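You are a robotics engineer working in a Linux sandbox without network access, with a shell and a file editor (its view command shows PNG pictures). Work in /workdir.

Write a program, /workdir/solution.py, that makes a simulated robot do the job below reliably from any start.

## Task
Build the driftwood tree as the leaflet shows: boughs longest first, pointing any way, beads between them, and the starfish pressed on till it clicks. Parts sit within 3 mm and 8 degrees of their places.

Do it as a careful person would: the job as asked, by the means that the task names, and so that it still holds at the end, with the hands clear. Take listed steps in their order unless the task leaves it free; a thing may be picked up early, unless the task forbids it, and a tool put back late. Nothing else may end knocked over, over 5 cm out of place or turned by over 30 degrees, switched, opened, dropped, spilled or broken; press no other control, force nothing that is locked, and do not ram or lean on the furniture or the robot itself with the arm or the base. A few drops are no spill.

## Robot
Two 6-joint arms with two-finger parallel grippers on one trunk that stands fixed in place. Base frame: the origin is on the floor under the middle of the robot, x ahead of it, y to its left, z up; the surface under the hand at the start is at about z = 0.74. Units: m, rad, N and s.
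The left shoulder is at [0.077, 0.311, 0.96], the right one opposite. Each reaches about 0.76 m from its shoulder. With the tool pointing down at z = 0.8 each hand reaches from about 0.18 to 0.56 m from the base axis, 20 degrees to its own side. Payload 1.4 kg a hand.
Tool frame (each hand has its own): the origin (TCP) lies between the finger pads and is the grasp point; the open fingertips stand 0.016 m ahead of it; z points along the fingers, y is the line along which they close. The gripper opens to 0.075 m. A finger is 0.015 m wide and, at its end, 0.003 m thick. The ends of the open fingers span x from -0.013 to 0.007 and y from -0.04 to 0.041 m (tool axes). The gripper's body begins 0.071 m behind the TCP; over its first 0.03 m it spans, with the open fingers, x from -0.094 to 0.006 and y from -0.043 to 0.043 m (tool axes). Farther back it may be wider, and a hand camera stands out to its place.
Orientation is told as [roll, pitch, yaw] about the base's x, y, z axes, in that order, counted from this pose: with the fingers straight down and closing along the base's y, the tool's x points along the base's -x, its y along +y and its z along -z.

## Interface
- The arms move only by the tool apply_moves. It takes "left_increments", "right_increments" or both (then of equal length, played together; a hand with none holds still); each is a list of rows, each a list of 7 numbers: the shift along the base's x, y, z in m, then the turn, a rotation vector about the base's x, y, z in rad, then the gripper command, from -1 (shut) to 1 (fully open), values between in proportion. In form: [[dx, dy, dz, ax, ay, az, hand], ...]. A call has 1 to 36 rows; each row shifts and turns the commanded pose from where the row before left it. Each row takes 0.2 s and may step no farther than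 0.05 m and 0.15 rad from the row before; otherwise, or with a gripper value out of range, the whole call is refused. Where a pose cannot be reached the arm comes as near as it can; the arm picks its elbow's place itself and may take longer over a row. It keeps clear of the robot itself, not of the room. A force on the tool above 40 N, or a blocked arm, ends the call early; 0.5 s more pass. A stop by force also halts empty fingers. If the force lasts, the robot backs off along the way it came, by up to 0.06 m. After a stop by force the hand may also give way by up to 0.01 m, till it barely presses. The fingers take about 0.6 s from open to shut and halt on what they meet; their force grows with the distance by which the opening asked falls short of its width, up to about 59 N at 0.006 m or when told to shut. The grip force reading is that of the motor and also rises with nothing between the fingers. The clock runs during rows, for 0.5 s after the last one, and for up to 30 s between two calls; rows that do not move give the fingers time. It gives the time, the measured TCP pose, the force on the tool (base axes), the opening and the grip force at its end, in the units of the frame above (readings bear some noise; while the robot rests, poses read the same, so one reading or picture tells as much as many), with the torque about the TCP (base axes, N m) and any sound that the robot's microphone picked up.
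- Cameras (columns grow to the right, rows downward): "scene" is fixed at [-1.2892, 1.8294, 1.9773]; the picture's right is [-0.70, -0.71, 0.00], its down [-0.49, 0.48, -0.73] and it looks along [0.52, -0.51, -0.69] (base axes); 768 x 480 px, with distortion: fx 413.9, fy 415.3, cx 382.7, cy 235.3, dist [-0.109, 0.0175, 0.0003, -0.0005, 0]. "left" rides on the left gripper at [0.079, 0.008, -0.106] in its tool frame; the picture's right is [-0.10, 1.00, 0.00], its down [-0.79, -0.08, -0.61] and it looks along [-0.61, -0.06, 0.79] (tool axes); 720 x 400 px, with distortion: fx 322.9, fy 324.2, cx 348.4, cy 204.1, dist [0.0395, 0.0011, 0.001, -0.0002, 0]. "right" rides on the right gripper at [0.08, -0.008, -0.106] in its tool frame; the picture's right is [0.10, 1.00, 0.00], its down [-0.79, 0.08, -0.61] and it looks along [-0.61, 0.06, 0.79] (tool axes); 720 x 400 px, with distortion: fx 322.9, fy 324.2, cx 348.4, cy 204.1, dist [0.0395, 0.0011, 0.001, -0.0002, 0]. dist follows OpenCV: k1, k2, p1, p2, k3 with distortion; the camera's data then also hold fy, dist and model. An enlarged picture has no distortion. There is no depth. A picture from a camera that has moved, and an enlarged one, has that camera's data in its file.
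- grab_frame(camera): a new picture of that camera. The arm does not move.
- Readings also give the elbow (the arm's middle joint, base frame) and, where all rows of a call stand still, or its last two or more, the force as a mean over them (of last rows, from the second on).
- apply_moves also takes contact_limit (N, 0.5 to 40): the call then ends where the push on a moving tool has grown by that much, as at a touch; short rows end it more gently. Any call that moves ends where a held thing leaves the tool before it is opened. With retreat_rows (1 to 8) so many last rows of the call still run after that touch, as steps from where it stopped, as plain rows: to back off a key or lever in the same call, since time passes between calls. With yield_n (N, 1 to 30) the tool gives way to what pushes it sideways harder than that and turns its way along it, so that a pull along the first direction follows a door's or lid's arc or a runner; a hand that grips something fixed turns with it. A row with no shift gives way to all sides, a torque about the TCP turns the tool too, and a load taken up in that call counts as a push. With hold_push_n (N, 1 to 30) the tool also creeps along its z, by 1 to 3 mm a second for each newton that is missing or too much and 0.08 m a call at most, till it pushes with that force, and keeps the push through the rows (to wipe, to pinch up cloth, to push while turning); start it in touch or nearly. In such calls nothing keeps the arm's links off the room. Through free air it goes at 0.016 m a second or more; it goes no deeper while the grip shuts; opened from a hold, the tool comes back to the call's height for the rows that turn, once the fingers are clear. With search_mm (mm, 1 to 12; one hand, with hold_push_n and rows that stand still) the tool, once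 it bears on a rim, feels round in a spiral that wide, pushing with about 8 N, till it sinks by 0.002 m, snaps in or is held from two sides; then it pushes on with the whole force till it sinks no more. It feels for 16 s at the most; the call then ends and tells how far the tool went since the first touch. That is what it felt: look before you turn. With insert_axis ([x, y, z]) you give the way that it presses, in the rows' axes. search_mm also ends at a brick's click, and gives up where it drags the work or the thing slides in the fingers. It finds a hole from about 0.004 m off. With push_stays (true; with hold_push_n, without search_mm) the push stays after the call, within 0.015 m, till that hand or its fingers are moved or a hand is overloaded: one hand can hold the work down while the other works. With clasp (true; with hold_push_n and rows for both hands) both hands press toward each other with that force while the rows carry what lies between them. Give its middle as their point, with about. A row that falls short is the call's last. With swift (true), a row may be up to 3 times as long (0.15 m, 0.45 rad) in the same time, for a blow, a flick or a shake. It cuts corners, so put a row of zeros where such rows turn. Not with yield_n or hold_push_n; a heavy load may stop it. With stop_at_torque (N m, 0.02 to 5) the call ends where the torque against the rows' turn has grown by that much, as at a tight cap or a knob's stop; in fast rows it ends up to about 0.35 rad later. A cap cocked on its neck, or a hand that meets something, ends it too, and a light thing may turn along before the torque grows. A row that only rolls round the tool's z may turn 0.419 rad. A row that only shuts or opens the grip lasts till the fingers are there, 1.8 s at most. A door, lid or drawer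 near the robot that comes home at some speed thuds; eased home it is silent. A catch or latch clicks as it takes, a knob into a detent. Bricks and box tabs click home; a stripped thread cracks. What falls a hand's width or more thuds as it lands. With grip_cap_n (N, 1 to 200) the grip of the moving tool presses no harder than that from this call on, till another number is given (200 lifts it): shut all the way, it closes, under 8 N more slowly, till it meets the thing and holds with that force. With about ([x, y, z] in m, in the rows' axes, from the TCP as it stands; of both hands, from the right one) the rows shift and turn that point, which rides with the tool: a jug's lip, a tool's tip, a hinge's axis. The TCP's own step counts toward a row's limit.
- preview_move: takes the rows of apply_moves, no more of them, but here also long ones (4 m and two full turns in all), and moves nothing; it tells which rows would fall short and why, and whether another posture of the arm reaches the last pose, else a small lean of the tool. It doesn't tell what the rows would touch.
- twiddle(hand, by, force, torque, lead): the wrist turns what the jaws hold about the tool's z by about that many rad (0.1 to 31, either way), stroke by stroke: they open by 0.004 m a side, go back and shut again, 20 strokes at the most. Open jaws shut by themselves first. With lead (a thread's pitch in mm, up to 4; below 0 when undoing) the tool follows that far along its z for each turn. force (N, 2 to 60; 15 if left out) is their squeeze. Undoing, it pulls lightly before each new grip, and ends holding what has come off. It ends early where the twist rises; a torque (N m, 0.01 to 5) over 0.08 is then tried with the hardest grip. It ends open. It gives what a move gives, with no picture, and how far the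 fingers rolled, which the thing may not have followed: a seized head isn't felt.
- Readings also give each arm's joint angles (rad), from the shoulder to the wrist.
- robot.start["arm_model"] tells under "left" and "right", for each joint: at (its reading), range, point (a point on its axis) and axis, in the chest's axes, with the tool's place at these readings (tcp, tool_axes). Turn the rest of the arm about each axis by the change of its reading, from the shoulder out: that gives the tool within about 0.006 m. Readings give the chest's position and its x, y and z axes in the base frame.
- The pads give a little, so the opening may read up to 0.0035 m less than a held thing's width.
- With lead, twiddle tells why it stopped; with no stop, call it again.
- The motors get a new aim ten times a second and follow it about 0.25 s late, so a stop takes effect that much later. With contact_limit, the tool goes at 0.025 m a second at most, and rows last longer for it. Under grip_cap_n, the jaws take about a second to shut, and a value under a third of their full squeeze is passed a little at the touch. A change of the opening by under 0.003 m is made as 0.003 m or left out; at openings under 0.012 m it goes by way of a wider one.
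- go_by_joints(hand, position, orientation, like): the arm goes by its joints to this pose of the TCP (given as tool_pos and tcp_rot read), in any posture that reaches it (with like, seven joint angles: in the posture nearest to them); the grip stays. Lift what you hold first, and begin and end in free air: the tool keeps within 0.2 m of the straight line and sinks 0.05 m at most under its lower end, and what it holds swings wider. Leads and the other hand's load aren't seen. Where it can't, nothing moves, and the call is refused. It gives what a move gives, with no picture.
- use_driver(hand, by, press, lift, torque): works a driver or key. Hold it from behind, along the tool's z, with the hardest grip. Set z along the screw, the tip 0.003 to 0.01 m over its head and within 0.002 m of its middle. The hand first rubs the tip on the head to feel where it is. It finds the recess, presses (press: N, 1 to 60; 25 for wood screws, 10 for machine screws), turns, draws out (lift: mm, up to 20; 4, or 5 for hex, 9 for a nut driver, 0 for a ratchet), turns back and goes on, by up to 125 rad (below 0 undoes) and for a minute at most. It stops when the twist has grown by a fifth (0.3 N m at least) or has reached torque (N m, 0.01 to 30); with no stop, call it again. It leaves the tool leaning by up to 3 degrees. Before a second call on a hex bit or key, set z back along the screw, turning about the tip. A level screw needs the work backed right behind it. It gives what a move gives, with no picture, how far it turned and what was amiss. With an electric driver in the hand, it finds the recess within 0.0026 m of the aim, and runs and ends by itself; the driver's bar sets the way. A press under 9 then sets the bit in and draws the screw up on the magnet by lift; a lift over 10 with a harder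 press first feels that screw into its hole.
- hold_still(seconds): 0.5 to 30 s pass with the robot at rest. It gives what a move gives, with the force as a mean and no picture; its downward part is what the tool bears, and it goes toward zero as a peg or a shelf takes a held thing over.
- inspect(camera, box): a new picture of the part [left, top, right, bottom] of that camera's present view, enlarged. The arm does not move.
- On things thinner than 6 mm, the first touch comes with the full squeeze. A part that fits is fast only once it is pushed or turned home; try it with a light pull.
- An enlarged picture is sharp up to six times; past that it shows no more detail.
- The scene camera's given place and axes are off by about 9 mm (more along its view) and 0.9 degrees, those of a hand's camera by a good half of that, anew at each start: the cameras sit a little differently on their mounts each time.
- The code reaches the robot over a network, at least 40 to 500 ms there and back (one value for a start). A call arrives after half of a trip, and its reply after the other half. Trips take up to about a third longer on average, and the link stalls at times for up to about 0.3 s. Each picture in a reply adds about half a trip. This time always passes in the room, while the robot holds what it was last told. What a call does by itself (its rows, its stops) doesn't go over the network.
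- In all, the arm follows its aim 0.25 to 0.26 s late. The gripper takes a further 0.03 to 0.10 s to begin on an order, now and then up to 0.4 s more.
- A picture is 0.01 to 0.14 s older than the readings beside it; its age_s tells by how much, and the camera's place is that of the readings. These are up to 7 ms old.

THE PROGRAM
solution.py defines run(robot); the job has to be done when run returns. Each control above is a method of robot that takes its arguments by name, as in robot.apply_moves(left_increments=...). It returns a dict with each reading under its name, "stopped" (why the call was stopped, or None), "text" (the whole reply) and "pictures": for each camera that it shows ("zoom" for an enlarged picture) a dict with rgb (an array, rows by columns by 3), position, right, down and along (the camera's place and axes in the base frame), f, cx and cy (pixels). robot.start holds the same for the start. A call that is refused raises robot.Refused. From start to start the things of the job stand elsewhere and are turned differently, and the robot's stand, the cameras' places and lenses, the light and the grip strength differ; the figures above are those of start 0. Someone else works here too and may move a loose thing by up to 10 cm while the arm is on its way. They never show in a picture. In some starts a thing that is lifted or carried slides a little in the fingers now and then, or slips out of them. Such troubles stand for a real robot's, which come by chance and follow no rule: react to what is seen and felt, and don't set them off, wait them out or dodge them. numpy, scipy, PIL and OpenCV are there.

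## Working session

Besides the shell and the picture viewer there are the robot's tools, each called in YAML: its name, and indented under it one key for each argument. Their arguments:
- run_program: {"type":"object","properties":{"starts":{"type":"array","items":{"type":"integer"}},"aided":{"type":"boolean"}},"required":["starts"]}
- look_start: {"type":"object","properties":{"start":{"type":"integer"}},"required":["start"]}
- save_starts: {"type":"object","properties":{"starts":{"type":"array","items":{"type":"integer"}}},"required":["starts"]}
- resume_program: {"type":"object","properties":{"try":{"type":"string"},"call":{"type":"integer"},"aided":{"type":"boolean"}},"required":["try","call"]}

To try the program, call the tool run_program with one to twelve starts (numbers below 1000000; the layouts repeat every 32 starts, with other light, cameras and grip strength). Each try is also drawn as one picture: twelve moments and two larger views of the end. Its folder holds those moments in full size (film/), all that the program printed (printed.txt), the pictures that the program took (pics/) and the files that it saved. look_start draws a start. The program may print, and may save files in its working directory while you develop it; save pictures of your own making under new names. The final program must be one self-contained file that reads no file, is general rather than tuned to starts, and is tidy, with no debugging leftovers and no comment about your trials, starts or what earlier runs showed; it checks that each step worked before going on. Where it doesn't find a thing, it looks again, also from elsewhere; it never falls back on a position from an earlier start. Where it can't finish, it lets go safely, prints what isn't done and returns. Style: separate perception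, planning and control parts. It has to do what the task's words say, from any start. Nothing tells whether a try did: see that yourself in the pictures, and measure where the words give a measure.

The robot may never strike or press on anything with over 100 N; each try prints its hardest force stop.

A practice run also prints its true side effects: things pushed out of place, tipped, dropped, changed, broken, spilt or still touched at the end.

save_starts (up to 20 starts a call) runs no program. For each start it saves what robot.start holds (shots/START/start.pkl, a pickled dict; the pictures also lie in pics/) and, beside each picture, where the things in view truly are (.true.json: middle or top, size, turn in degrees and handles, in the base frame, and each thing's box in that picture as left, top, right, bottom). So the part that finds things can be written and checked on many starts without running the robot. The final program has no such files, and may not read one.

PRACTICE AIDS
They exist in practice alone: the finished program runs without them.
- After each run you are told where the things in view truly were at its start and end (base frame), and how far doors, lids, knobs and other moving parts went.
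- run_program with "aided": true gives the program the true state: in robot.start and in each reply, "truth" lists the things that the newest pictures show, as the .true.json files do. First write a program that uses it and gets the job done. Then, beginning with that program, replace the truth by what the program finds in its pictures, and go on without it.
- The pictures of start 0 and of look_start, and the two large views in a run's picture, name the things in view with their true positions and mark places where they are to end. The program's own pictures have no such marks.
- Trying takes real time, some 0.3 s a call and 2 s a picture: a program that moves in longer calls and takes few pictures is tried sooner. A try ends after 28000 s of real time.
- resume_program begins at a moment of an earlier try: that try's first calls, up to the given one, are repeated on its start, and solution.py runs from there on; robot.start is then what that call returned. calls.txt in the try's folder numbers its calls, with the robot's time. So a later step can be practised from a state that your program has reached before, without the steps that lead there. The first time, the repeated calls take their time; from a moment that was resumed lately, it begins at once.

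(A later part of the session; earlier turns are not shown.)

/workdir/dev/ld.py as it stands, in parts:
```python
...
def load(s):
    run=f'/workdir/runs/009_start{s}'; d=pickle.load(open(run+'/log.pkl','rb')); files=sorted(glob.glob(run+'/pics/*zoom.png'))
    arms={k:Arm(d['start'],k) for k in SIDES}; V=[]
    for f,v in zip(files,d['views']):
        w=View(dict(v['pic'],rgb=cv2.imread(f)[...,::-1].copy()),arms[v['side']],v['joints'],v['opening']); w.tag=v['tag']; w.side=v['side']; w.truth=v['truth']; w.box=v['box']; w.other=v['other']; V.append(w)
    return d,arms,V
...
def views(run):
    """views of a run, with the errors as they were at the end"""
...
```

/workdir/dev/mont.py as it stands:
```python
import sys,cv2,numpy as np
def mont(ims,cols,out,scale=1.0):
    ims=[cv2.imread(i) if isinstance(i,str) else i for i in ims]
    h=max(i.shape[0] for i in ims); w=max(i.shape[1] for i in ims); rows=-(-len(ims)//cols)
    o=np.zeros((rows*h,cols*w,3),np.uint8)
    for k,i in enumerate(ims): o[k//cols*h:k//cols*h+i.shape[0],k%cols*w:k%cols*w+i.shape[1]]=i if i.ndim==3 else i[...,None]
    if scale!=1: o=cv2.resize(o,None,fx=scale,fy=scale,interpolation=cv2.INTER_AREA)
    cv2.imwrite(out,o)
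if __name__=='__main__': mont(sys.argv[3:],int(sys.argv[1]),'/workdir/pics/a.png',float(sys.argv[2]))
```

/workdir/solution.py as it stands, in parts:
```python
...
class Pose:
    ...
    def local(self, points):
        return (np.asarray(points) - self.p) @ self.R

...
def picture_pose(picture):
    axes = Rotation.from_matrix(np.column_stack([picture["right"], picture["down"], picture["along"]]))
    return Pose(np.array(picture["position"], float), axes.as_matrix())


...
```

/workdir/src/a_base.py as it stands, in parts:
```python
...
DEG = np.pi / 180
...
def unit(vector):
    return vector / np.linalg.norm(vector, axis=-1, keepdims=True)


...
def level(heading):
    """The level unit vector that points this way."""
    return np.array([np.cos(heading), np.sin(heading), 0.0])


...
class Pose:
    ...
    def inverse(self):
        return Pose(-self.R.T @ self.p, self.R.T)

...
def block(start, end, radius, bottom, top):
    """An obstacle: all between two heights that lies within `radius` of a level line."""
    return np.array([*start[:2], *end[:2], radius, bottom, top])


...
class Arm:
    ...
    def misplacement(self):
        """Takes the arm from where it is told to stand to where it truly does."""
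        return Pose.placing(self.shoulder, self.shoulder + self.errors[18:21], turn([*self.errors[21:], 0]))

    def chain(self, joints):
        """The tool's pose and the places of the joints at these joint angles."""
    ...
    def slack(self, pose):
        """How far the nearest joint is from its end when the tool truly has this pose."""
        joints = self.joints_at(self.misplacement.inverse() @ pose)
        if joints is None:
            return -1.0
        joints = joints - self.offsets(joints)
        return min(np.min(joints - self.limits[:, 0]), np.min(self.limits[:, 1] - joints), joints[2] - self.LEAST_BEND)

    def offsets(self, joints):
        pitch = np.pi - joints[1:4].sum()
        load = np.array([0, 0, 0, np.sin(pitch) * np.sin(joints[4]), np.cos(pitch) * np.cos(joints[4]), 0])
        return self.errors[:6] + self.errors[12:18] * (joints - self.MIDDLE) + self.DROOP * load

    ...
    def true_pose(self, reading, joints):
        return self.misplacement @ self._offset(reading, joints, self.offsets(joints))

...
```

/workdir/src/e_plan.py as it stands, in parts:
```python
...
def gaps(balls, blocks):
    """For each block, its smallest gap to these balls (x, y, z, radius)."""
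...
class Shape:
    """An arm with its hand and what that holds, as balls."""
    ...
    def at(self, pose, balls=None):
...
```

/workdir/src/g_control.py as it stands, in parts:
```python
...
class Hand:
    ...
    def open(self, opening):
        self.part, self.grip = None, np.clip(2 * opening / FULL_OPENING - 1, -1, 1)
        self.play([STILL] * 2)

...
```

```bash
cd /workdir && grep -l "leant" runs/*/log.txt; grep -h "leant" runs/*/log.txt | cut -c1-330 | head; grep -n "leant\|lean" runs/043_start43/calls.txt | head -5; sed -n 600,605p runs/043_start43/calls.txt | cut -c1-300; cat src/e_plan.py
```

```text
runs/043_start43/log.txt
[603]  mv l 9 arrive/take d [ -0.8   0.6 -23.8] p [0.2672, 0.358, 0.7746] F [-0.4, 0.5, 0.8] w 0.0615 0.0 the left forearm leant on something, up to 11 N stopped in row 9 (left hand): the force on the tool changed by as much as was asked; the commanded pose now lies on the row's line, as far along as the tool got
[619]  mv l 9 arrive/take d [ -1.1   0.2 -23.1] p [0.2677, 0.3571, 0.7749] F [-0.2, 0.9, 1.3] w 0.0615 0.1 the left forearm leant on something, up to 13 N stopped in row 9 (left hand): the force on the tool changed by as much as was asked; the commanded pose now lies on the row's line, as far along as the tool got
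600 1789.5 s inspect
601 1792.6 s apply_moves
602 1794.1 s apply_moves
603 1796.7 s apply_moves
604 1800.2 s apply_moves
605 1806.1 s apply_moves


# ======================================================================================
# Planning: what is in the way, and ways round it
# ======================================================================================

def gaps(balls, blocks):
    """For each block, its smallest gap to these balls (x, y, z, radius)."""
    blocks = np.asarray(blocks)
    start, span = blocks[:, :2], blocks[:, 2:4] - blocks[:, :2]
    offsets = balls[:, None, :2] - start
    share = np.clip((offsets * span).sum(2) / np.maximum((span * span).sum(1), 1e-9), 0, 1)
    sideways = np.linalg.norm(offsets - share[..., None] * span, axis=2) - blocks[:, 4]
    upright = np.maximum(blocks[:, 5] - balls[:, 2:3], balls[:, 2:3] - blocks[:, 6])
    outside = np.hypot(np.maximum(sideways, 0), np.maximum(upright, 0))
    return np.min(outside + np.minimum(np.maximum(sideways, upright), 0) - balls[:, 3:], 0)


def clearance(balls, blocks):
    return gaps(balls, blocks).min()


@functools.lru_cache(maxsize=None)
def finger_balls(opening):
    """Balls that fill the two fingers, in the tool's frame."""
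    rows = []
    for depth in (0.002, 0.006, 0.012, 0.02, 0.03, 0.043, 0.058, 0.075):
        radius, z = 0.0015 + 0.16 * depth, FINGERTIP[2] - depth
        for y in (opening / 2 + radius, -opening / 2 - radius):
            rows.append(row_of_balls([0.006 - radius, y, z], [-0.005 - 0.8 * depth + radius, y, z], radius, 0.002 + 1.5 * radius))
    return np.vstack(rows)


BODY_BALLS = np.vstack([row_of_balls([x, -0.05, -0.087], [x, 0.05, -0.087], 0.016, 0.014) for x in (-0.079, -0.056, -0.032, -0.009)]
                       + [row_of_balls([-0.09, -0.04, -0.075], [-0.09, 0.04, -0.075], 0.004, 0.007),
                          row_of_balls([-0.044, 0, -0.12], [-0.044, 0, -0.17], 0.042, 0.03),
                          row_of_balls([0.0, 0, -0.135], [0.06, 0, -0.135], 0.02, 0.02)])


class Shape:
    """An arm with its hand and what that holds, as balls."""

    def __init__(self, arm, opening=FULL_OPENING, load=()):
        self.arm = arm
        self.fingers = finger_balls(round(opening, 3))
        self.body = np.vstack([BODY_BALLS, [*(arm.mount @ np.array([0, 0, -0.01])), 0.024]])
        self.whole = np.vstack([self.fingers, self.body, *load])

    def at(self, pose, balls=None):
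        balls = self.whole if balls is None else balls
        placed = np.column_stack([pose @ balls[:, :3], balls[:, 3]])
        joints = self.arm.joints_at(pose)
        if joints is None or balls is self.fingers:
            return placed
        elbow, wrist = self.arm.chain(joints)[1][2:4]
        return np.vstack([placed, row_of_balls(elbow, wrist, 0.04, 0.04)])

    def clears_trunk(self, pose):
        """The robot judges that by its readings."""
        return clearance(self.at(self.arm.reading_at(pose), self.body), TRUNK) > 0.006

    def blocks(self, pose, margin=0.0):
        coarse = np.vstack([self.whole[self.whole[:, 3] > 0.008], self.fingers[:8]])
        return [block(ball, ball, ball[3] + margin, ball[2] - ball[3] - margin, ball[2] + ball[3] + margin)
                for ball in self.at(pose, coarse)]


def joint_way(arm, start, goal, step=0.02):
    """Poses from `start` to `goal` along a straight line in joint angles, which keeps within their limits."""
    first, last = arm.joints_at(start), arm.joints_at(goal)
    if first is None or last is None:
        return start.way_to(goal, step, 0.1)
    coarse = [arm.chain(joints)[0] for joints in np.linspace(first, last, 6)]
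    pace = max(max(np.linalg.norm(b.p - a.p), np.linalg.norm(turn_between(a.R, b.R)) / 3) for a, b in zip(coarse, coarse[1:]))
    return [arm.chain(joints)[0] for joints in np.linspace(first, last, int(5 * pace / step) + 2)[1:-1]] + [goal]


def rest_pose(side):
    sense = 1 if side == "left" else -1
    return Pose(np.array([0.27, sense * 0.38, 1.03]), tool_axes(sense * 5 * DEG, 18 * DEG))


def detours(arm, pose):
    """Poses that an arm might pass on its way from or to this one."""
    back = unit((arm.shoulder - pose.p) * [1, 1, 0])
    shifts = [(0.05, 0, 0), (0.02, 0.07, 0), (0.12, 0.02, 0), (0.08, 0.12, 0), (max(1.06 - pose.p[2], 0.03), 0.1, 0)]
    shifts += [(rise, retreat, aside) for rise, retreat in ((0.03, 0), (0.12, 0), (0.2, 0.05), (0.03, 0.16)) for aside in (0.07, -0.07)]
    places = [pose.p + UP * rise + back * retreat + np.cross(UP, back) * aside for rise, retreat, aside in shifts]
    return ([Pose(place, pose.R) for place in places]
            + [Pose(place, tool_axes(bearing(place - arm.shoulder), 50 * DEG)) for place in places[2:]])


def plan_route(shape, start, goal, blocks, trail, margin=0.02):
    """Legs that lead from `start` to `goal` clear of the blocks, if need be by poses of its trail; None if there are none."""
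    arm = shape.arm
    margins = np.minimum(np.min([gaps(shape.at(pose), blocks) for pose in (start, goal)], 0) - 0.004, margin)

    def is_clear(pose):
        return np.all(gaps(shape.at(pose), blocks) > margins)

    @functools.cache
    def leg(first, last):
        way = joint_way(arm, stops[first], stops[last])
        return way if all(map(is_clear, way[::3] + way)) else None

    stops = [start, goal]
    if leg(0, 1):
        return [leg(0, 1)]
    stops += [pose for pose in (rest_pose(arm.side), *trail, *detours(arm, start), *detours(arm, goal))
              if arm.slack(pose) > 2 * DEG and is_clear(pose)]
    lengths = np.array([[np.linalg.norm(a.p - b.p) + 0.05 * np.linalg.norm(a.R - b.R) + 0.05 for b in stops] for a in stops])
    for _ in range(400):
        before, route = csgraph.dijkstra(lengths, indices=0, return_predecessors=True)[1], [1]
        while route[0] > 0:
            route.insert(0, before[route[0]])
        if route[0] < 0:
            break
        barred = next((pair for pair in zip(route, route[1:]) if not leg(*pair)), None)
        if barred is None:
            return [leg(*pair) for pair in zip(route, route[1:])]
        lengths[barred] = lengths[barred[::-1]] = np.inf
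    return None


def watch_posts(arm, tip, blocks):
    """Poses within reach and clear of the blocks whose camera sees the rod's tip from below, from one side to the other."""
    shape, posts = Shape(arm), []
    for heading in bearing(tip - arm.shoulder) + np.arange(-7, 8) * 10 * DEG:
        poses = (arm.aimed(tip, heading, -elevation * DEG, distance, below * DEG)
                 for elevation, distance, below in ((22, 0.24, 16), (22, 0.28, 0), (22, 0.33, 0), (19, 0.3, -12)))
        posts += itertools.islice((pose for pose in poses if arm.slack(pose) > 4 * DEG and clearance(shape.at(pose), blocks) > 0.025), 1)
    return posts


def viewpoint(arm, target, heading, elevation, distance, blocks):
    """A pose within reach and clear of the blocks whose camera sees `target` as nearly as may be this way."""
    shape = Shape(arm)
    changes = itertools.product((0, -1, 1, -2, 2, -3, 3, -4, 4), (0, -1, 1, -2, 2, -3, -4, -5), (0, 1, 2, 3, 4))
    for swing, rise, back in sorted(changes, key=lambda change: np.linalg.norm(change)):
        steepness = abs(elevation) + rise * 6 * DEG
        pose = arm.aimed(target, heading + swing * 9 * DEG, np.copysign(steepness, elevation), distance + back * 0.03)
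        if (steepness > 15 * DEG and arm.slack(pose) > 4 * DEG and clearance(shape.at(pose), blocks) > 0.025
                and shape.clears_trunk(pose) and clearance(row_of_balls(pose @ arm.mount.p, target, 0.01, 0.02), TRUNK) > 0):
            return pose
    return None
```

View /workdir/runs/043_start43/film/11_2032s.png

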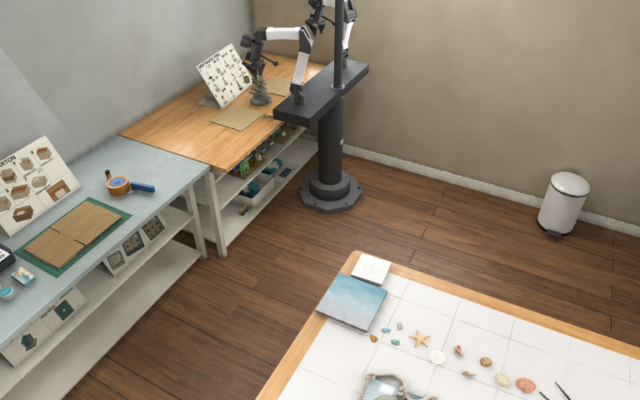

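```bash
cd /workdir && cat dev/ld.py; cat > dev/t55.py <<'E'
exec(open('/workdir/dev/ld.py').read())
V=views('043_start43')
for v in V:
    if v.call in (568,584,600,616,632,649,663,685):
        a=v.arm; T,pl=a.chain(v.joints)
        print(v.call,(v.joints/DEG).round(),'slack %.0f'%(a.slack(a.true_pose(v.reading,v.joints))/DEG),'\n',pl.round(3).tolist(),T.p.round(3),T.R[:,2].round(2),T.R[:,0].round(2))
print((a.limits/DEG).round())
E
python3 dev/t55.py 2>&1 | tail -30
```

```text
import pickle,glob,sys,os
sys.path.insert(0,'/workdir/dev')
for _f in sorted(glob.glob('/workdir/src/*.py')): exec(compile(open(_f).read(),_f,'exec'))
from mont import mont
np.set_printoptions(linewidth=200,suppress=True,precision=4)
STARTS=[0,2,3,4,5,6,9,11,14,16,17,19]
def load(s):
    run=f'/workdir/runs/009_start{s}'; d=pickle.load(open(run+'/log.pkl','rb')); files=sorted(glob.glob(run+'/pics/*zoom.png'))
    arms={k:Arm(d['start'],k) for k in SIDES}; V=[]
    for f,v in zip(files,d['views']):
        w=View(dict(v['pic'],rgb=cv2.imread(f)[...,::-1].copy()),arms[v['side']],v['joints'],v['opening']); w.tag=v['tag']; w.side=v['side']; w.truth=v['truth']; w.box=v['box']; w.other=v['other']; V.append(w)
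    return d,arms,V
def bgr(v): return np.ascontiguousarray(v.rgb[...,::-1])
def loadgt(s):
    d,arms,V=load(s); G=pickle.load(open('/workdir/dev/gtcal.pkl','rb'))
    for k in SIDES: arms[k].errors=np.r_[G[s,k],np.zeros(len(arms[k].errors)-12)]
    for v in V: v.update()
    return d,arms,V
def runload(run,final=True):
    run=run if '/' in run else '/workdir/runs/'+run
    d=pickle.load(open(run+'/log.pkl','rb')); files=sorted(glob.glob(run+'/pics/*zoom.png'),key=lambda f:int(os.path.basename(f).split('_')[0]))[-len(d['views']):]
    arms={k:Arm(d['start'],k) for k in SIDES}; V=[]
    for v in d['views']:
        if final and len(v['errors'])==len(Arm.ERROR_SPREAD): arms[v['side']].errors=v['errors'].copy()
    for i,(f,v) in enumerate(zip(files,d['views'])):
        w=View(dict(v['pic'],rgb=cv2.imread(f)[...,::-1].copy()),arms[v['side']],v['joints'],v['opening']); w.n=i
        for k in('who','side','truth','call','points'): setattr(w,k,v[k])
        V.append(w)
    return d,arms,V
def dot(im,p,c=(0,0,255),r=3,t=None):
    q=tuple(int(round(x)) for x in np.clip(p,-1e4,1e4)); cv2.circle(im,q,r,c,1)
    if t: cv2.putText(im,str(t),(q[0]+6,q[1]-4),0,.45,c,1)

import types
_m = types.ModuleType('sol'); sys.modules['sol'] = _m
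for _k, _v in list(globals().items()):
    if isinstance(_v, type): setattr(_m, _k, _v)
def views(run):
    """views of a run, with the errors as they were at the end"""
    run=run if '/' in run else '/workdir/runs/'+run
    d=pickle.load(open(run+'/log.pkl','rb')); files=sorted(glob.glob(run+'/pics/*zoom.png'),key=lambda f:int(os.path.basename(f).split('_')[0]))[-len(d['views']):]; V=[]
    for i,(f,v) in enumerate(zip(files,d['views'])):
        w=View(dict(v['pic'],rgb=cv2.imread(f)[...,::-1].copy()),v['arm'],v['joints'],v['opening']); w.n=i
        for k in v:
            if k not in ('pic','arm','joints','opening'): setattr(w,k,v[k])
        V.append(w)
    return V
def state(path):
    u = pickle.Unpickler(open(path if path[0]=='/' else '/workdir/runs/'+path, 'rb')); u.persistent_load = lambda k: None
    return u.load()
568 [  3.   3. 145.  35. 106. -94.] slack 24 
 [[0.06, 0.3, 0.919], [0.08, 0.299, 0.96], [0.094, 0.298, 1.223], [0.273, 0.29, 1.046], [0.308, 0.288, 0.969], [0.267, 0.3, 0.938]] [0.266 0.378 0.824] [-0.05  0.28 -0.96] [0.14 0.95 0.27]
584 [  3.   2. 146.  35. 106. -94.] slack 24 
 [[0.06, 0.3, 0.919], [0.08, 0.299, 0.96], [0.091, 0.299, 1.224], [0.27, 0.29, 1.046], [0.305, 0.289, 0.97], [0.264, 0.3, 0.938]] [0.265 0.378 0.824] [-0.04  0.27 -0.96] [0.13 0.96 0.27]
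600 [ 15.   9. 147.  31. 120. -82.] slack 27 
 [[0.06, 0.3, 0.919], [0.079, 0.295, 0.96], [0.121, 0.284, 1.22], [0.268, 0.246, 1.019], [0.296, 0.238, 0.94], [0.259, 0.267, 0.915]] [0.268 0.372 0.826] [ 0.02  0.52 -0.86] [0.14 0.85 0.51]
616 [ 14.   9. 147.  31. 120. -83.] slack 28 
 [[0.06, 0.3, 0.919], [0.079, 0.295, 0.96], [0.121, 0.285, 1.22], [0.269, 0.249, 1.019], [0.297, 0.242, 0.941], [0.259, 0.269, 0.916]] [0.266 0.374 0.826] [ 0.    0.52 -0.86] [0.15 0.85 0.51]
632 [ -10.    4.  140.   44.   91. -107.] slack 11 
 [[0.06, 0.3, 0.919], [0.08, 0.303, 0.96], [0.097, 0.306, 1.223], [0.288, 0.341, 1.063], [0.318, 0.346, 0.985], [0.275, 0.339, 0.954]] [0.265 0.382 0.823] [-0.12 -0.   -0.99] [ 0.12  0.99 -0.02]
649 [ -10.    2.  141.   42.   91. -107.] slack 11 
 [[0.06, 0.3, 0.919], [0.08, 0.303, 0.96], [0.091, 0.305, 1.224], [0.281, 0.339, 1.062], [0.313, 0.344, 0.985], [0.271, 0.338, 0.953]] [0.264 0.382 0.823] [-0.1   0.01 -1.  ] [ 0.13  0.99 -0.  ]
663 [-11.   0. 143.  36. 107.  72.] slack 32 
 [[0.06, 0.3, 0.919], [0.08, 0.304, 0.96], [0.081, 0.304, 1.224], [0.272, 0.343, 1.064], [0.312, 0.351, 0.991], [0.271, 0.353, 0.956]] [0.259 0.348 0.819] [-0.05  0.28 -0.96] [-0.12 -0.95 -0.28]
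685 [  8.  -4. 153.  28. 110. -52.] slack 22 
 [[0.06, 0.3, 0.919], [0.08, 0.297, 0.96], [0.061, 0.3, 1.223], [0.238, 0.276, 1.045], [0.281, 0.27, 0.973], [0.245, 0.287, 0.938]] [0.234 0.367 0.825] [ 0.09  0.33 -0.94] [-0.52  0.82  0.24]
[[-148.  173.]
 [ -88.  118.]
 [   2.  175.]
 [ -88.   88.]
 [   2.  178.]
 [-118.  118.]]
```

```bash
cd /workdir && cat dev/build.sh; cat dev/fake.py | head -30; cat > dev/e22.py <<'E'

def dev_run(robot):
    r = robot.r
    for cam in ('scene','right','left'): r.grab_frame(camera=cam)
    p = r.start
    print({k:v for k,v in p.items() if k.startswith('left_')})
    # where is the left hand in the scene picture
    pic = r.grab_frame(camera='scene')['pictures']['scene']
    P = picture_pose(pic); q = P.local(np.array([0.24,0.3,0.93])); u = q[:2]/q[2]*pic['f']+[pic['cx'],pic['cy']]
    r.inspect(camera='scene', box=[int(u[0]-64),int(u[1]-45),int(u[0]+64),int(u[1]+45)])
E
dev/build.sh dev/fake.py dev/e22.py dev/log.py; tail -3 solution.py | cut -c1-100
```

```text
#!/bin/bash
# build.sh [dev files...]: src + dev files -> solution.py; without dev files the lines marked DEV are left out
cd /workdir
if [ $# -eq 0 ]; then cat src/*.py | grep -v '# DEV$' > solution.py; else cat src/*.py "$@" > solution.py; fi
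python3 -m py_compile solution.py && wc -l solution.py

def fake_tree(b):
    for k in range(15):
        p=Part(ORDER[k],None,length=BOUGH_LENGTHS[k//2] if k%2==0 else .03); p.pose=Pose(b.bench.rod(b.bench.seat+p.height),turn(UP*(-.4+.8*(k%3==0)))); b.bench.tree.append(p)
def st():
    for t in _V[-1]['truth'] or []:
        if 'star' in t['name'] or 'stand' in t['name']: L('   truth',t['name'][:5],t['centre'],t['yaw'],t['tilt'])
def pose_s(p): return '%s z%s x%s'%(p.p.round(4),p.R[:,2].round(3),p.R[:,0].round(2))
2260 solution.py
def tr():
    T = _V[-1]['truth'] or []
    L('   truth', *[(t['name'].split()[-1], t['centre'], t['yaw'], t['tilt']) for t in T if t['centr
```

resume_program:
  try: "043_start43"
  call: 603
  aided: true

```text
start 43: the program ran to its end; ended at 1798 s after 5 calls; force stops 0; side effects: tree bough4 is still touched; picture: runs/044_start43/film.png
truly, at the start (base frame, m): driftwood bough middle [0.418, -0.136, 0.755], turned 2.0 degrees; teal glass bead middle [0.41, 0.355, 0.754], turned -92.0 degrees; driftwood bough middle [0.42, 0.528, 0.755], turned -4.0 degrees; teal glass bead middle [0.343, -0.079, 0.754], turned -90.0 degrees; driftwood bough middle [0.443, 0.412, 0.755], turned -1.0 degrees; teal glass bead middle [0.328, 0.473, 0.754], turned -92.0 degrees; driftwood bough middle [0.454, -0.021, 0.755], turned 2.0 degrees; green glass bead middle [0.352, -0.032, 0.754], turned -69.0 degrees; driftwood bough middle [0.463, -0.079, 0.755], turned -2.0 degrees; green glass bead middle [0.322, 0.416, 0.754], turned -92.0 degrees; driftwood bough middle [0.473, 0.469, 0.755], turned -1.0 degrees; white glass bead middle [0.383, 0.472, 0.754], turned -92.0 degrees; driftwood bough middle [0.48, 0.037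, 0.755], turned 2.0 degrees; white glass bead middle [0.345, 0.357, 0.754], turned -92.0 degrees; driftwood bough middle [0.486, 0.352, 0.755], turned -4.0 degrees; starfish topper middle [0.378, 0.073, 0.753], turned -161.0 degrees
truly, at the end (base frame, m): driftwood bough middle [0.409, 0.195, 0.777], turned -15.0 degrees; driftwood bough middle [0.408, 0.195, 0.803], turned -16.0 degrees; teal glass bead middle [0.409, 0.195, 0.842], turned -39.0 degrees; driftwood bough middle [0.409, 0.195, 0.829], turned -18.0 degrees; teal glass bead middle [0.408, 0.195, 0.79], turned -141.0 degrees; driftwood bough middle [0.408, 0.195, 0.856], turned -20.0 degrees; green glass bead middle [0.408, 0.195, 0.871], turned -38.0 degrees; driftwood bough middle [0.408, 0.196, 0.883], turned -14.0 degrees; green glass bead middle [0.407, 0.195, 0.896], turned -146.0 degrees; driftwood bough middle [0.408, 0.195, 0.909], turned -15.0 degrees; white glass bead middle [0.408, 0.195, 0.948], turned -133.0 degrees; driftwood bough middle [0.408, 0.195, 0.935], turned -13.0 degrees; white glass bead middle [0.407, 0.195, 0.922], turned -123.0 degrees; driftwood bough middle [0.407, 0.195, 0.961], turned -13.0 degrees; starfish topper middle [0.259, 0.339, 0.748], turned -5.0 degrees; left driftwood board middle [0.417, 0.441, 0.744], turned -92.0 degrees
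{'left_tool_pos': [0.2673, 0.3579, 0.7744], 'left_tcp_rot': [-0.028, 0.557, -1.712], 'left_contact_force': [-0.4, -0.9, 0.9], 'left_torque': [-0.01, 0.03, -0.02], 'left_gripper_width': 0.0615, 'left_gripper_force': 0.1, 'left_joint angles': [0.332, 0.417, 0.0, 2.604, 0.271, 2.11, -1.332], 'left_elbow': [0.1799, 0.259, 1.2009]}
```

```bash
cd /workdir && ls runs/044_start43/pics | tail
```

```text
663_scene.json
663_scene.png
664_right.json
664_right.png
665_left.json
665_left.png
666_scene.json
666_scene.png
667_zoom.json
667_zoom.png
```

View /workdir/runs/044_start43/pics/667_zoom.png

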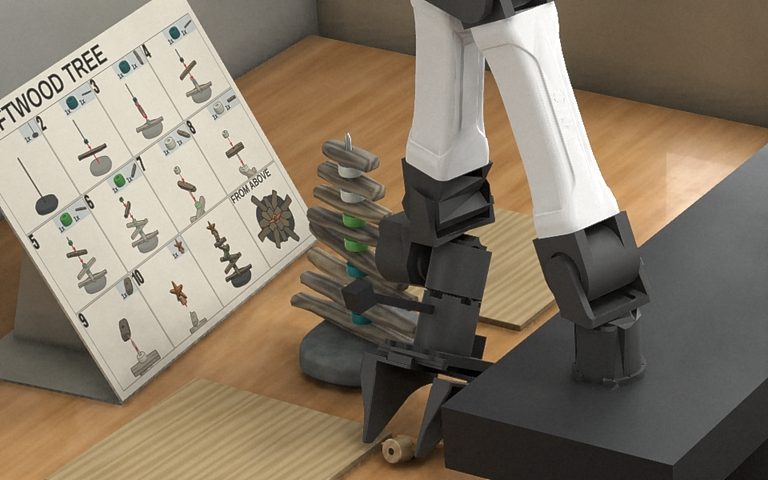

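View /workdir/runs/044_start43/film.png

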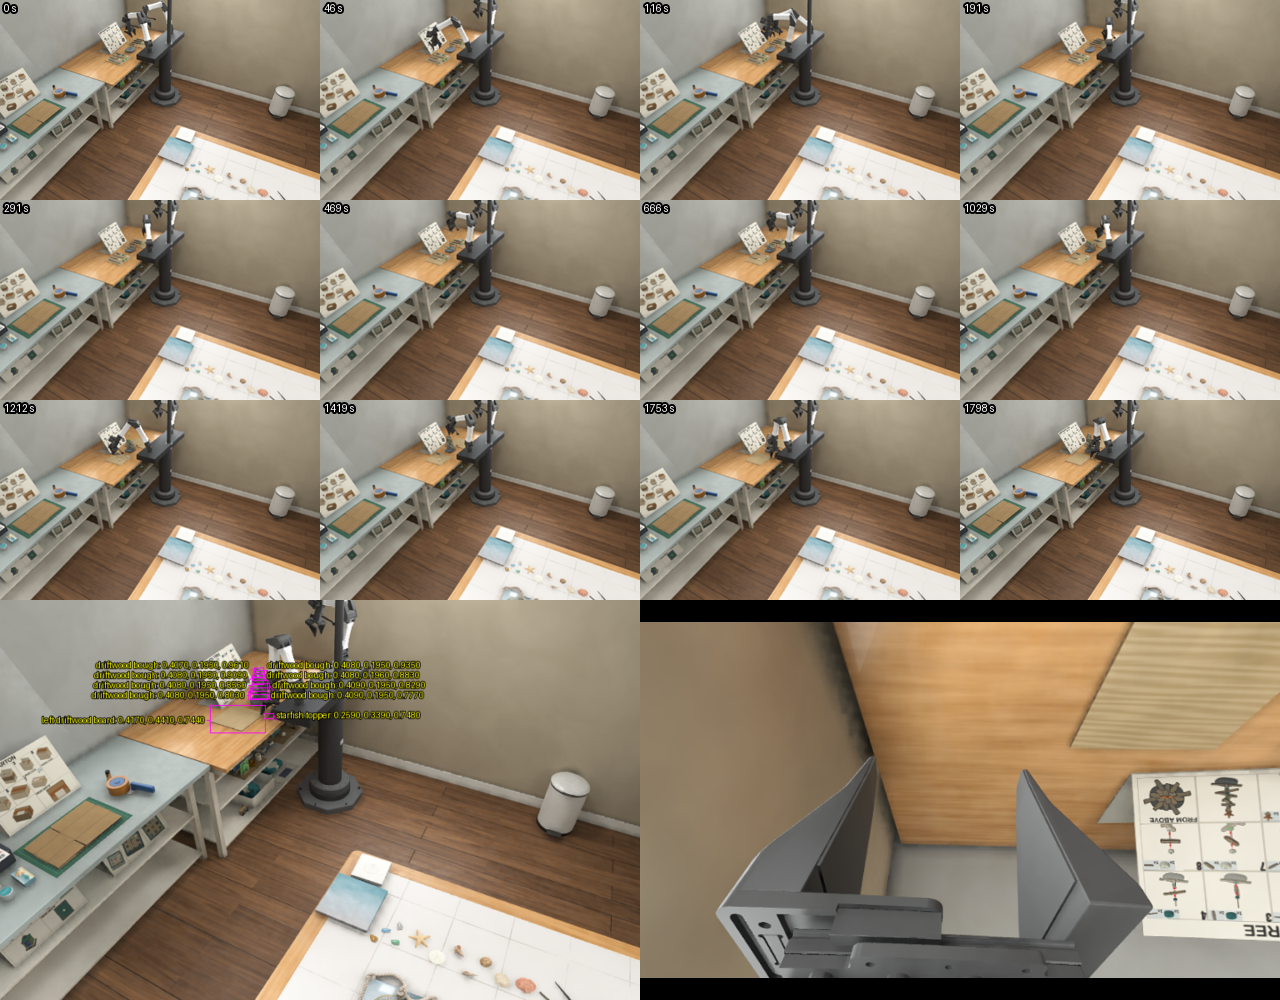

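```bash
cd /workdir && cat > dev/t55.py <<'E'
exec(open('/workdir/dev/ld.py').read())
import json
V=views('043_start43'); a=[v for v in V if v.side=='left'][-1].arm
print('points',a.points.round(3).tolist()); print('axes',a.axes.round(2).tolist(),'wrist',a.wrist, 'tool',a.tool.p)
j=np.array([0.332, 0.417, 2.604, 0.271, 2.11, -1.332])
T,pl=a.chain(j+a.offsets(j)); pl=a.misplacement@pl; T=a.misplacement@T
w=(T@a.tool.inverse())@a.wrist
print('places',pl.round(3).tolist(),'wrist',w)
ax=unit(pl[4]-w); print('axis',ax,np.linalg.norm(pl[4]-w))
B=[block(np.array([.408,.196])-level(y*DEG)[:2]*(l/2-.012),np.array([.408,.196])+level(y*DEG)[:2]*(l/2-.012),.012,z-.007,z+.007) for l,y,z in((.143,-20,.856),(.124,-14,.883),(.105,-15,.909))]
for d in (0,.01,.02,.03,.04,.05): print(d,gaps(np.array([[*(pl[4]+ax*d),0]]),B))
# overlay on the zoom
J=json.load(open('/workdir/runs/044_start43/pics/667_zoom.json')); print(J)
im=cv2.imread('/workdir/runs/044_start43/pics/667_zoom.png'); P=picture_pose(J)
def pr(p): q=P.local(p); return q[...,:2]/q[...,2:]*J['f']+[J['cx'],J['cy']], J['f']/q[...,2]
sh=np.array([348,134])-pr(np.array([.407,.195,.985]))[0]; print(sh)
S=Shape(a,.06); balls=S.at(T,S.body)
for b in balls:
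    u,s=pr(b[:3]); cv2.circle(im,tuple(int(x) for x in u+sh),int(s*b[3]),(0,255,0),1)
for d in (0,.025):
    u,s=pr(pl[4]+ax*d); cv2.circle(im,tuple(int(x) for x in u+sh),int(s*.035),(0,0,255),1)
cv2.imwrite('/workdir/pics/a.png',cv2.resize(im[100:,250:650],None,fx=2,fy=2))
E
python3 dev/t55.py 2>&1 | tail -30; cat src/d_bench.py
```

```text
points [[0.06, 0.3, 0.919], [0.079, 0.294, 0.96], [0.148, 0.272, 1.214], [0.388, 0.195, 1.208], [0.426, 0.183, 1.134], [0.388, 0.195, 1.099]]
axes [[0.0, 0.0, -1.0], [0.31, 0.95, 0.0], [0.31, 0.95, 0.0], [0.31, 0.95, 0.0], [0.95, -0.31, -0.0], [0.0, 0.01, 1.0]] wrist [0.3879 0.1949 1.1344] tool [0.3434 0.1937 0.9683]
places [[0.062, 0.301, 0.924], [0.08, 0.294, 0.965], [0.181, 0.259, 1.206], [0.262, 0.233, 0.968], [0.287, 0.226, 0.889], [0.25, 0.255, 0.865]] wrist [0.2498 0.238  0.8956]
axis [ 0.9341 -0.3108 -0.1755] 0.03948162755046673
0 [0.0599 0.0629 0.0737]
0.01 [0.0505 0.0531 0.0644]
0.02 [0.0413 0.0433 0.0555]
0.03 [0.0326 0.0336 0.0469]
0.04 [0.0247 0.0238 0.0391]
0.05 [0.0186 0.0142 0.0324]
{'position': [-1.1813, 2.4659, 2.1474], 'right': [-0.8973, -0.4414, 0.0], 'down': [-0.2758, 0.5606, -0.7808], 'along': [0.3447, -0.7007, -0.6247], 'f': 2948.0, 'cx': 730.5, 'cy': 948.4, 'age_s': 0.091}
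[52.5726 12.3014]


# ======================================================================================
# Perception: what lies where
# ======================================================================================

def floor_under(star):
    """The height of what a starfish with this pose lies on; the higher one where it lies across a board's edge."""
    socket = star @ np.array([SOCKET_RADIUS * level(angle) + UP * (SOCKET_SHOULDER - 0.002) for angle in np.arange(12) * 30 * DEG])
    arms = star @ np.insert(star_outline(0)[0], 0, 0, 1)
    height = max(socket[:, 2].min(), arms[:, 2].min() - STAR_THICKNESS / 2)
    return TABLE_Z if height < TABLE_Z + 0.0035 else BOARD_Z if height < BOARD_Z + 0.005 else height


@dataclass(eq=False)
class Part:
    """A loose part. For a bead or a bough, its frame has its origin at the top of the hole, and x along the bough."""
    kind: str
    pose: Pose
    floor: float = BOARD_Z
    length: float = 0.03
    certain: bool = False  # whether it has been seen well enough to know what it lies on
    marks: list = field(default_factory=list)
    reaches: list = field(default_factory=list)
    votes: collections.Counter = field(default_factory=collections.Counter)  # for its kind
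    failures: list = field(default_factory=list)  # arms, and poses of their tools, with which it could not be moved

    @property
    def height(self):
        """From its origin down to where it bears on the part below it."""
        return -SOCKET_MOUTH if self.kind == "star" else height_of(self.kind)

    def is_shown_by(self, mark):
        return self.kind != "star" and mark.miss(self.pose.p) < (0.018 if mark.kind == self.kind else 0.008)

    def add(self, mark):
        self.marks = self.marks[-11:] + [mark]
        self.votes.update([mark.kind] if mark.kind else [])
        self.kind = self.votes.most_common(1)[0][0]
        self.locate()

    def find_floor(self):
        """Tells from where its marks cross what the part lies on, if they cross at a good angle."""
        slopes = np.array([ray[:2] / ray[2] for mark in self.marks for ray in [mark.view.rays(mark.pixel)]]).reshape(-1, 2)
        self.certain = any(mark.kind == self.kind for mark in self.marks) and np.linalg.norm(slopes[:, None] - slopes, axis=2).max() > 0.8
        if self.certain:
            self.floor = crossing(self.marks)[2] - self.height
            self.floor = TABLE_Z if self.floor < (TABLE_Z + BOARD_Z) / 2 else BOARD_Z if self.floor < BOARD_Z + 0.0045 else self.floor
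            self.locate()

    def locate(self):
        """Sets the part where its marks meet the height of its top."""
        place = crossing(self.marks, self.floor + self.height)
        heading = bearing(self.pose.R[:, 0])
        if self.kind == "bough":
            heading += wrap(bough_heading([mark.view for mark in self.marks], place) - heading, np.pi)
        self.pose = Pose(place, turn(UP * heading))

    def refit(self, view):
        """Tells whether a close view shows the starfish where it was, and then refines its pose."""
        seen, score = StarFit([view]).settle(self.pose)
        miss = np.linalg.norm(np.cross(unit(seen.p - view.camera.p), self.pose.p - view.camera.p))
        L('  refit %.2f miss %.1f' % (score, miss * 1e3))  # DEV
        if score < STAR_SHOWN or miss > 0.005:
            return False
        self.pose = self.pose.shifted(view.on_plane(view.project(seen @ STAR_GRIP), self.pose @ STAR_GRIP) - self.pose @ STAR_GRIP)
        return True

    def balls(self):
        if self.kind == "star":
            arms = [row_of_balls(np.zeros(3), 0.03 * np.array([0, np.sin(angle), np.cos(angle)]), 0.006, 0.01)
                    for angle in np.arange(5) * 72 * DEG]
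            return np.vstack(arms + [[0, 0, (SOCKET_MOUTH + SOCKET_SHOULDER) / 2, 0.014]])
        half = self.length / 2 - 0.012 if self.kind == "bough" else 0.0
        return row_of_balls([-half, 0, -self.height / 2], [half, 0, -self.height / 2], 0.013, 0.015)

    def blocks(self):
        if self.kind == "star":
            return [block(place, place, ball[3], 0, place[2] + ball[3] - 0.002) for ball in self.balls() for place in [self.pose @ ball[:3]]]
        half, radius = (self.length / 2 - 0.014, 0.016) if self.kind == "bough" else (0.0, BEAD_RADIUS)
        return [block(self.pose @ [-half, 0, 0], self.pose @ [half, 0, 0], radius, self.pose.p[2] - self.height, self.pose.p[2])]


class Bench:
    """The stand, the parts on its rod, and the loose parts."""

    def __init__(self):
        self.tip = None  # of the rod
        self.tip_certain = False
        self.tree = []
        self.parts = []
        self.vacated = []  # where boughs have lain, and their headings

    def rod(self, height):
        return np.array([*self.tip[:2], height])

    def put_stand(self, place):
        self.tip = np.array([*place[:2], ROD_TOP])
        for part in self.tree:
            part.pose = Pose(self.rod(part.pose.p[2]), part.pose.R)

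    @property
    def seat(self):
        """The height on which the next part comes to rest."""
        return STONE_Z + sum(part.height for part in self.tree)

    @property
    def bare_shaft(self):
        """How much of the rod under its cone can be counted on to show."""
        return np.clip(ROD_TOP - self.seat - 0.02, 0.004, 0.022)

    @property
    def next_kind(self):
        return ORDER[len(self.tree)]

    def blocks(self, without=(), rod_margin=0.0):
        leaflet = self.tip[0] + 0.3
        fixed = [*shrunk(TRUNK, 0.008),
                 block(self.tip, self.tip, 2.0, 0, TABLE_Z - 0.003),
                 block(self.tip, self.tip, STONE_RADIUS, 0, STONE_Z),
                 block(self.tip, self.tip, ROD_RADIUS + rod_margin, 0, self.tip[2] + rod_margin),
                 block([leaflet, -1], [leaflet, 1], 0.1, 0, 0.95)]
        return fixed + [each for part in self.parts + self.tree if part not in without for each in part.blocks()]

    def _misleading(self, mark):
        """Whether this mark lies on the stand or on the starfish."""
        places = [np.linspace(self.rod(STONE_Z - 0.005), self.rod(self.seat + 0.005), 40)]
        places += [part.pose @ part.balls()[:, :3] for part in self.parts if part.kind == "star"]
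        return mark.miss(np.vstack(places)).min() < 0.012

    def note(self, view, marks):
        """Takes in what a view shows, and gives the parts that it shows."""
        shown = []
        for mark in sorted(marks, key=lambda mark: mark.kind is None):
            known = [part for part in self.parts if part not in shown and part.is_shown_by(mark)]
            part = min(known, key=lambda each: mark.miss(each.pose.p), default=None)
            if part is None and mark.kind and not self._misleading(mark):
                part = Part(mark.kind, Pose(mark.place(), np.eye(3)))
                self.parts.append(part)
            if part is not None:
                part.add(mark)
                shown.append(part)
        beads = [part.pose.p for part in self.parts if part.kind in BEAD_COLOURS]
        for part in shown:
            if part.kind == "bough" and view.grain(part.pose.p) < 0.002:
                part.reaches += bough_reaches(view, part.pose.p, bearing(part.pose.R[:, 0]), beads)
        return shown

    def sort_boughs(self):
        """Gives each bough the length, of those that are still wanted, that suits its measured reaches."""
        boughs = [part for part in self.parts if part.kind == "bough" and part.reaches]
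        lengths = np.array(BOUGH_LENGTHS[sum(part.kind == "bough" for part in self.tree):])
        misfits = np.array([(np.minimum(abs(2 * np.array(part.reaches)[:, None] - lengths), 0.018) - 0.012).sum(0)
                            for part in boughs]).reshape(len(boughs), len(lengths))
        for part in boughs:
            part.length = 2 * np.median(part.reaches)
        pairs = {lengths[j]: boughs[i] for i, j in zip(*optimize.linear_sum_assignment(np.minimum(misfits, 0))) if misfits[i, j] < 0}
        for length, part in pairs.items():
            part.length = length
        return pairs

    def wanted(self):
        """The loose parts that will do as the next one."""
        if self.next_kind == "bough":
            return [part for length, part in self.sort_boughs().items() if length == BOUGH_LENGTHS[len(self.tree) // 2]]
        return [part for part in self.parts if part.kind == self.next_kind]
```

View /workdir/pics/a.png

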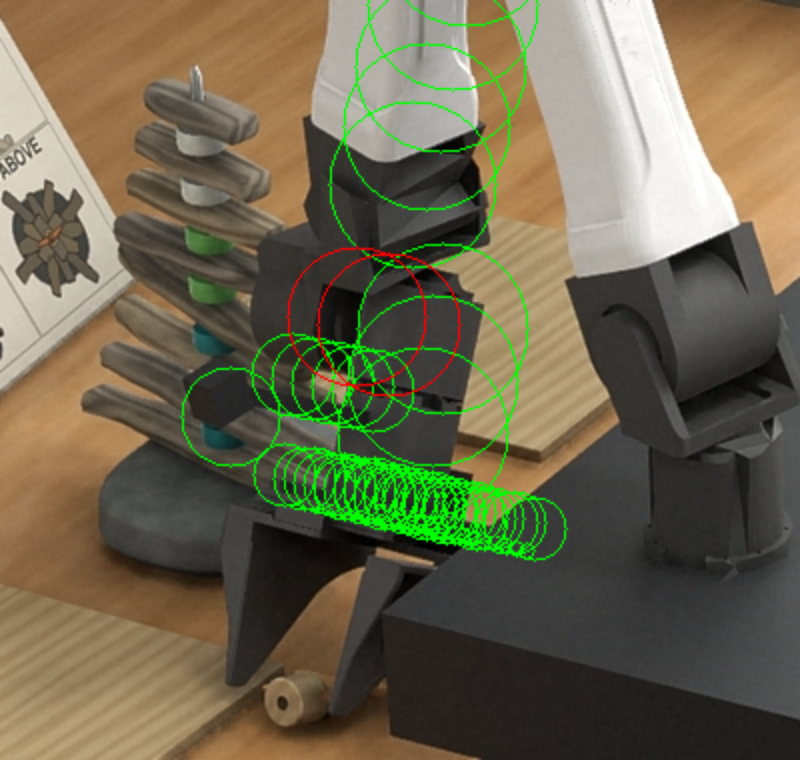

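```bash
cd /workdir && cat > dev/t56.py <<'E'
import json,glob,numpy as np
for d in sorted(glob.glob('/workdir/shots/*'),key=lambda s:int(s.split('/')[-1])):
    T={}
    for f in glob.glob(d+'/**/*.true.json',recursive=True):
        J=json.load(open(f)); J=J if isinstance(J,list) else J.get('things',J)
        for t in J:
            if 'board' in t['name'] or 'stand' in t['name']: T[t['name']]=t
    st=[t for n,t in T.items() if 'stand' in n]
    if not st: continue
    c=np.array(st[0]['centre'][:2]); o=[]
    for n,t in sorted(T.items()):
        if 'board' in n and 'drift' in n:
            a=np.radians(t['yaw']); R=np.array([[np.cos(a),-np.sin(a)],[np.sin(a),np.cos(a)]]); s=np.array(t['size'][:2])/2
            P=np.array([[i,j] for i in(-1,1) for j in(-1,1)])*s@R.T+t['centre'][:2]-c
            o.append((n[:5],'back %.3f'%-P[:,0].min(),'aside %.3f'%abs(P[:,1]).min()))
    print(d.split('/')[-1],c,o)
E
python3 dev/t56.py | head -24
```

```text
46 [0.408 0.195] []
```

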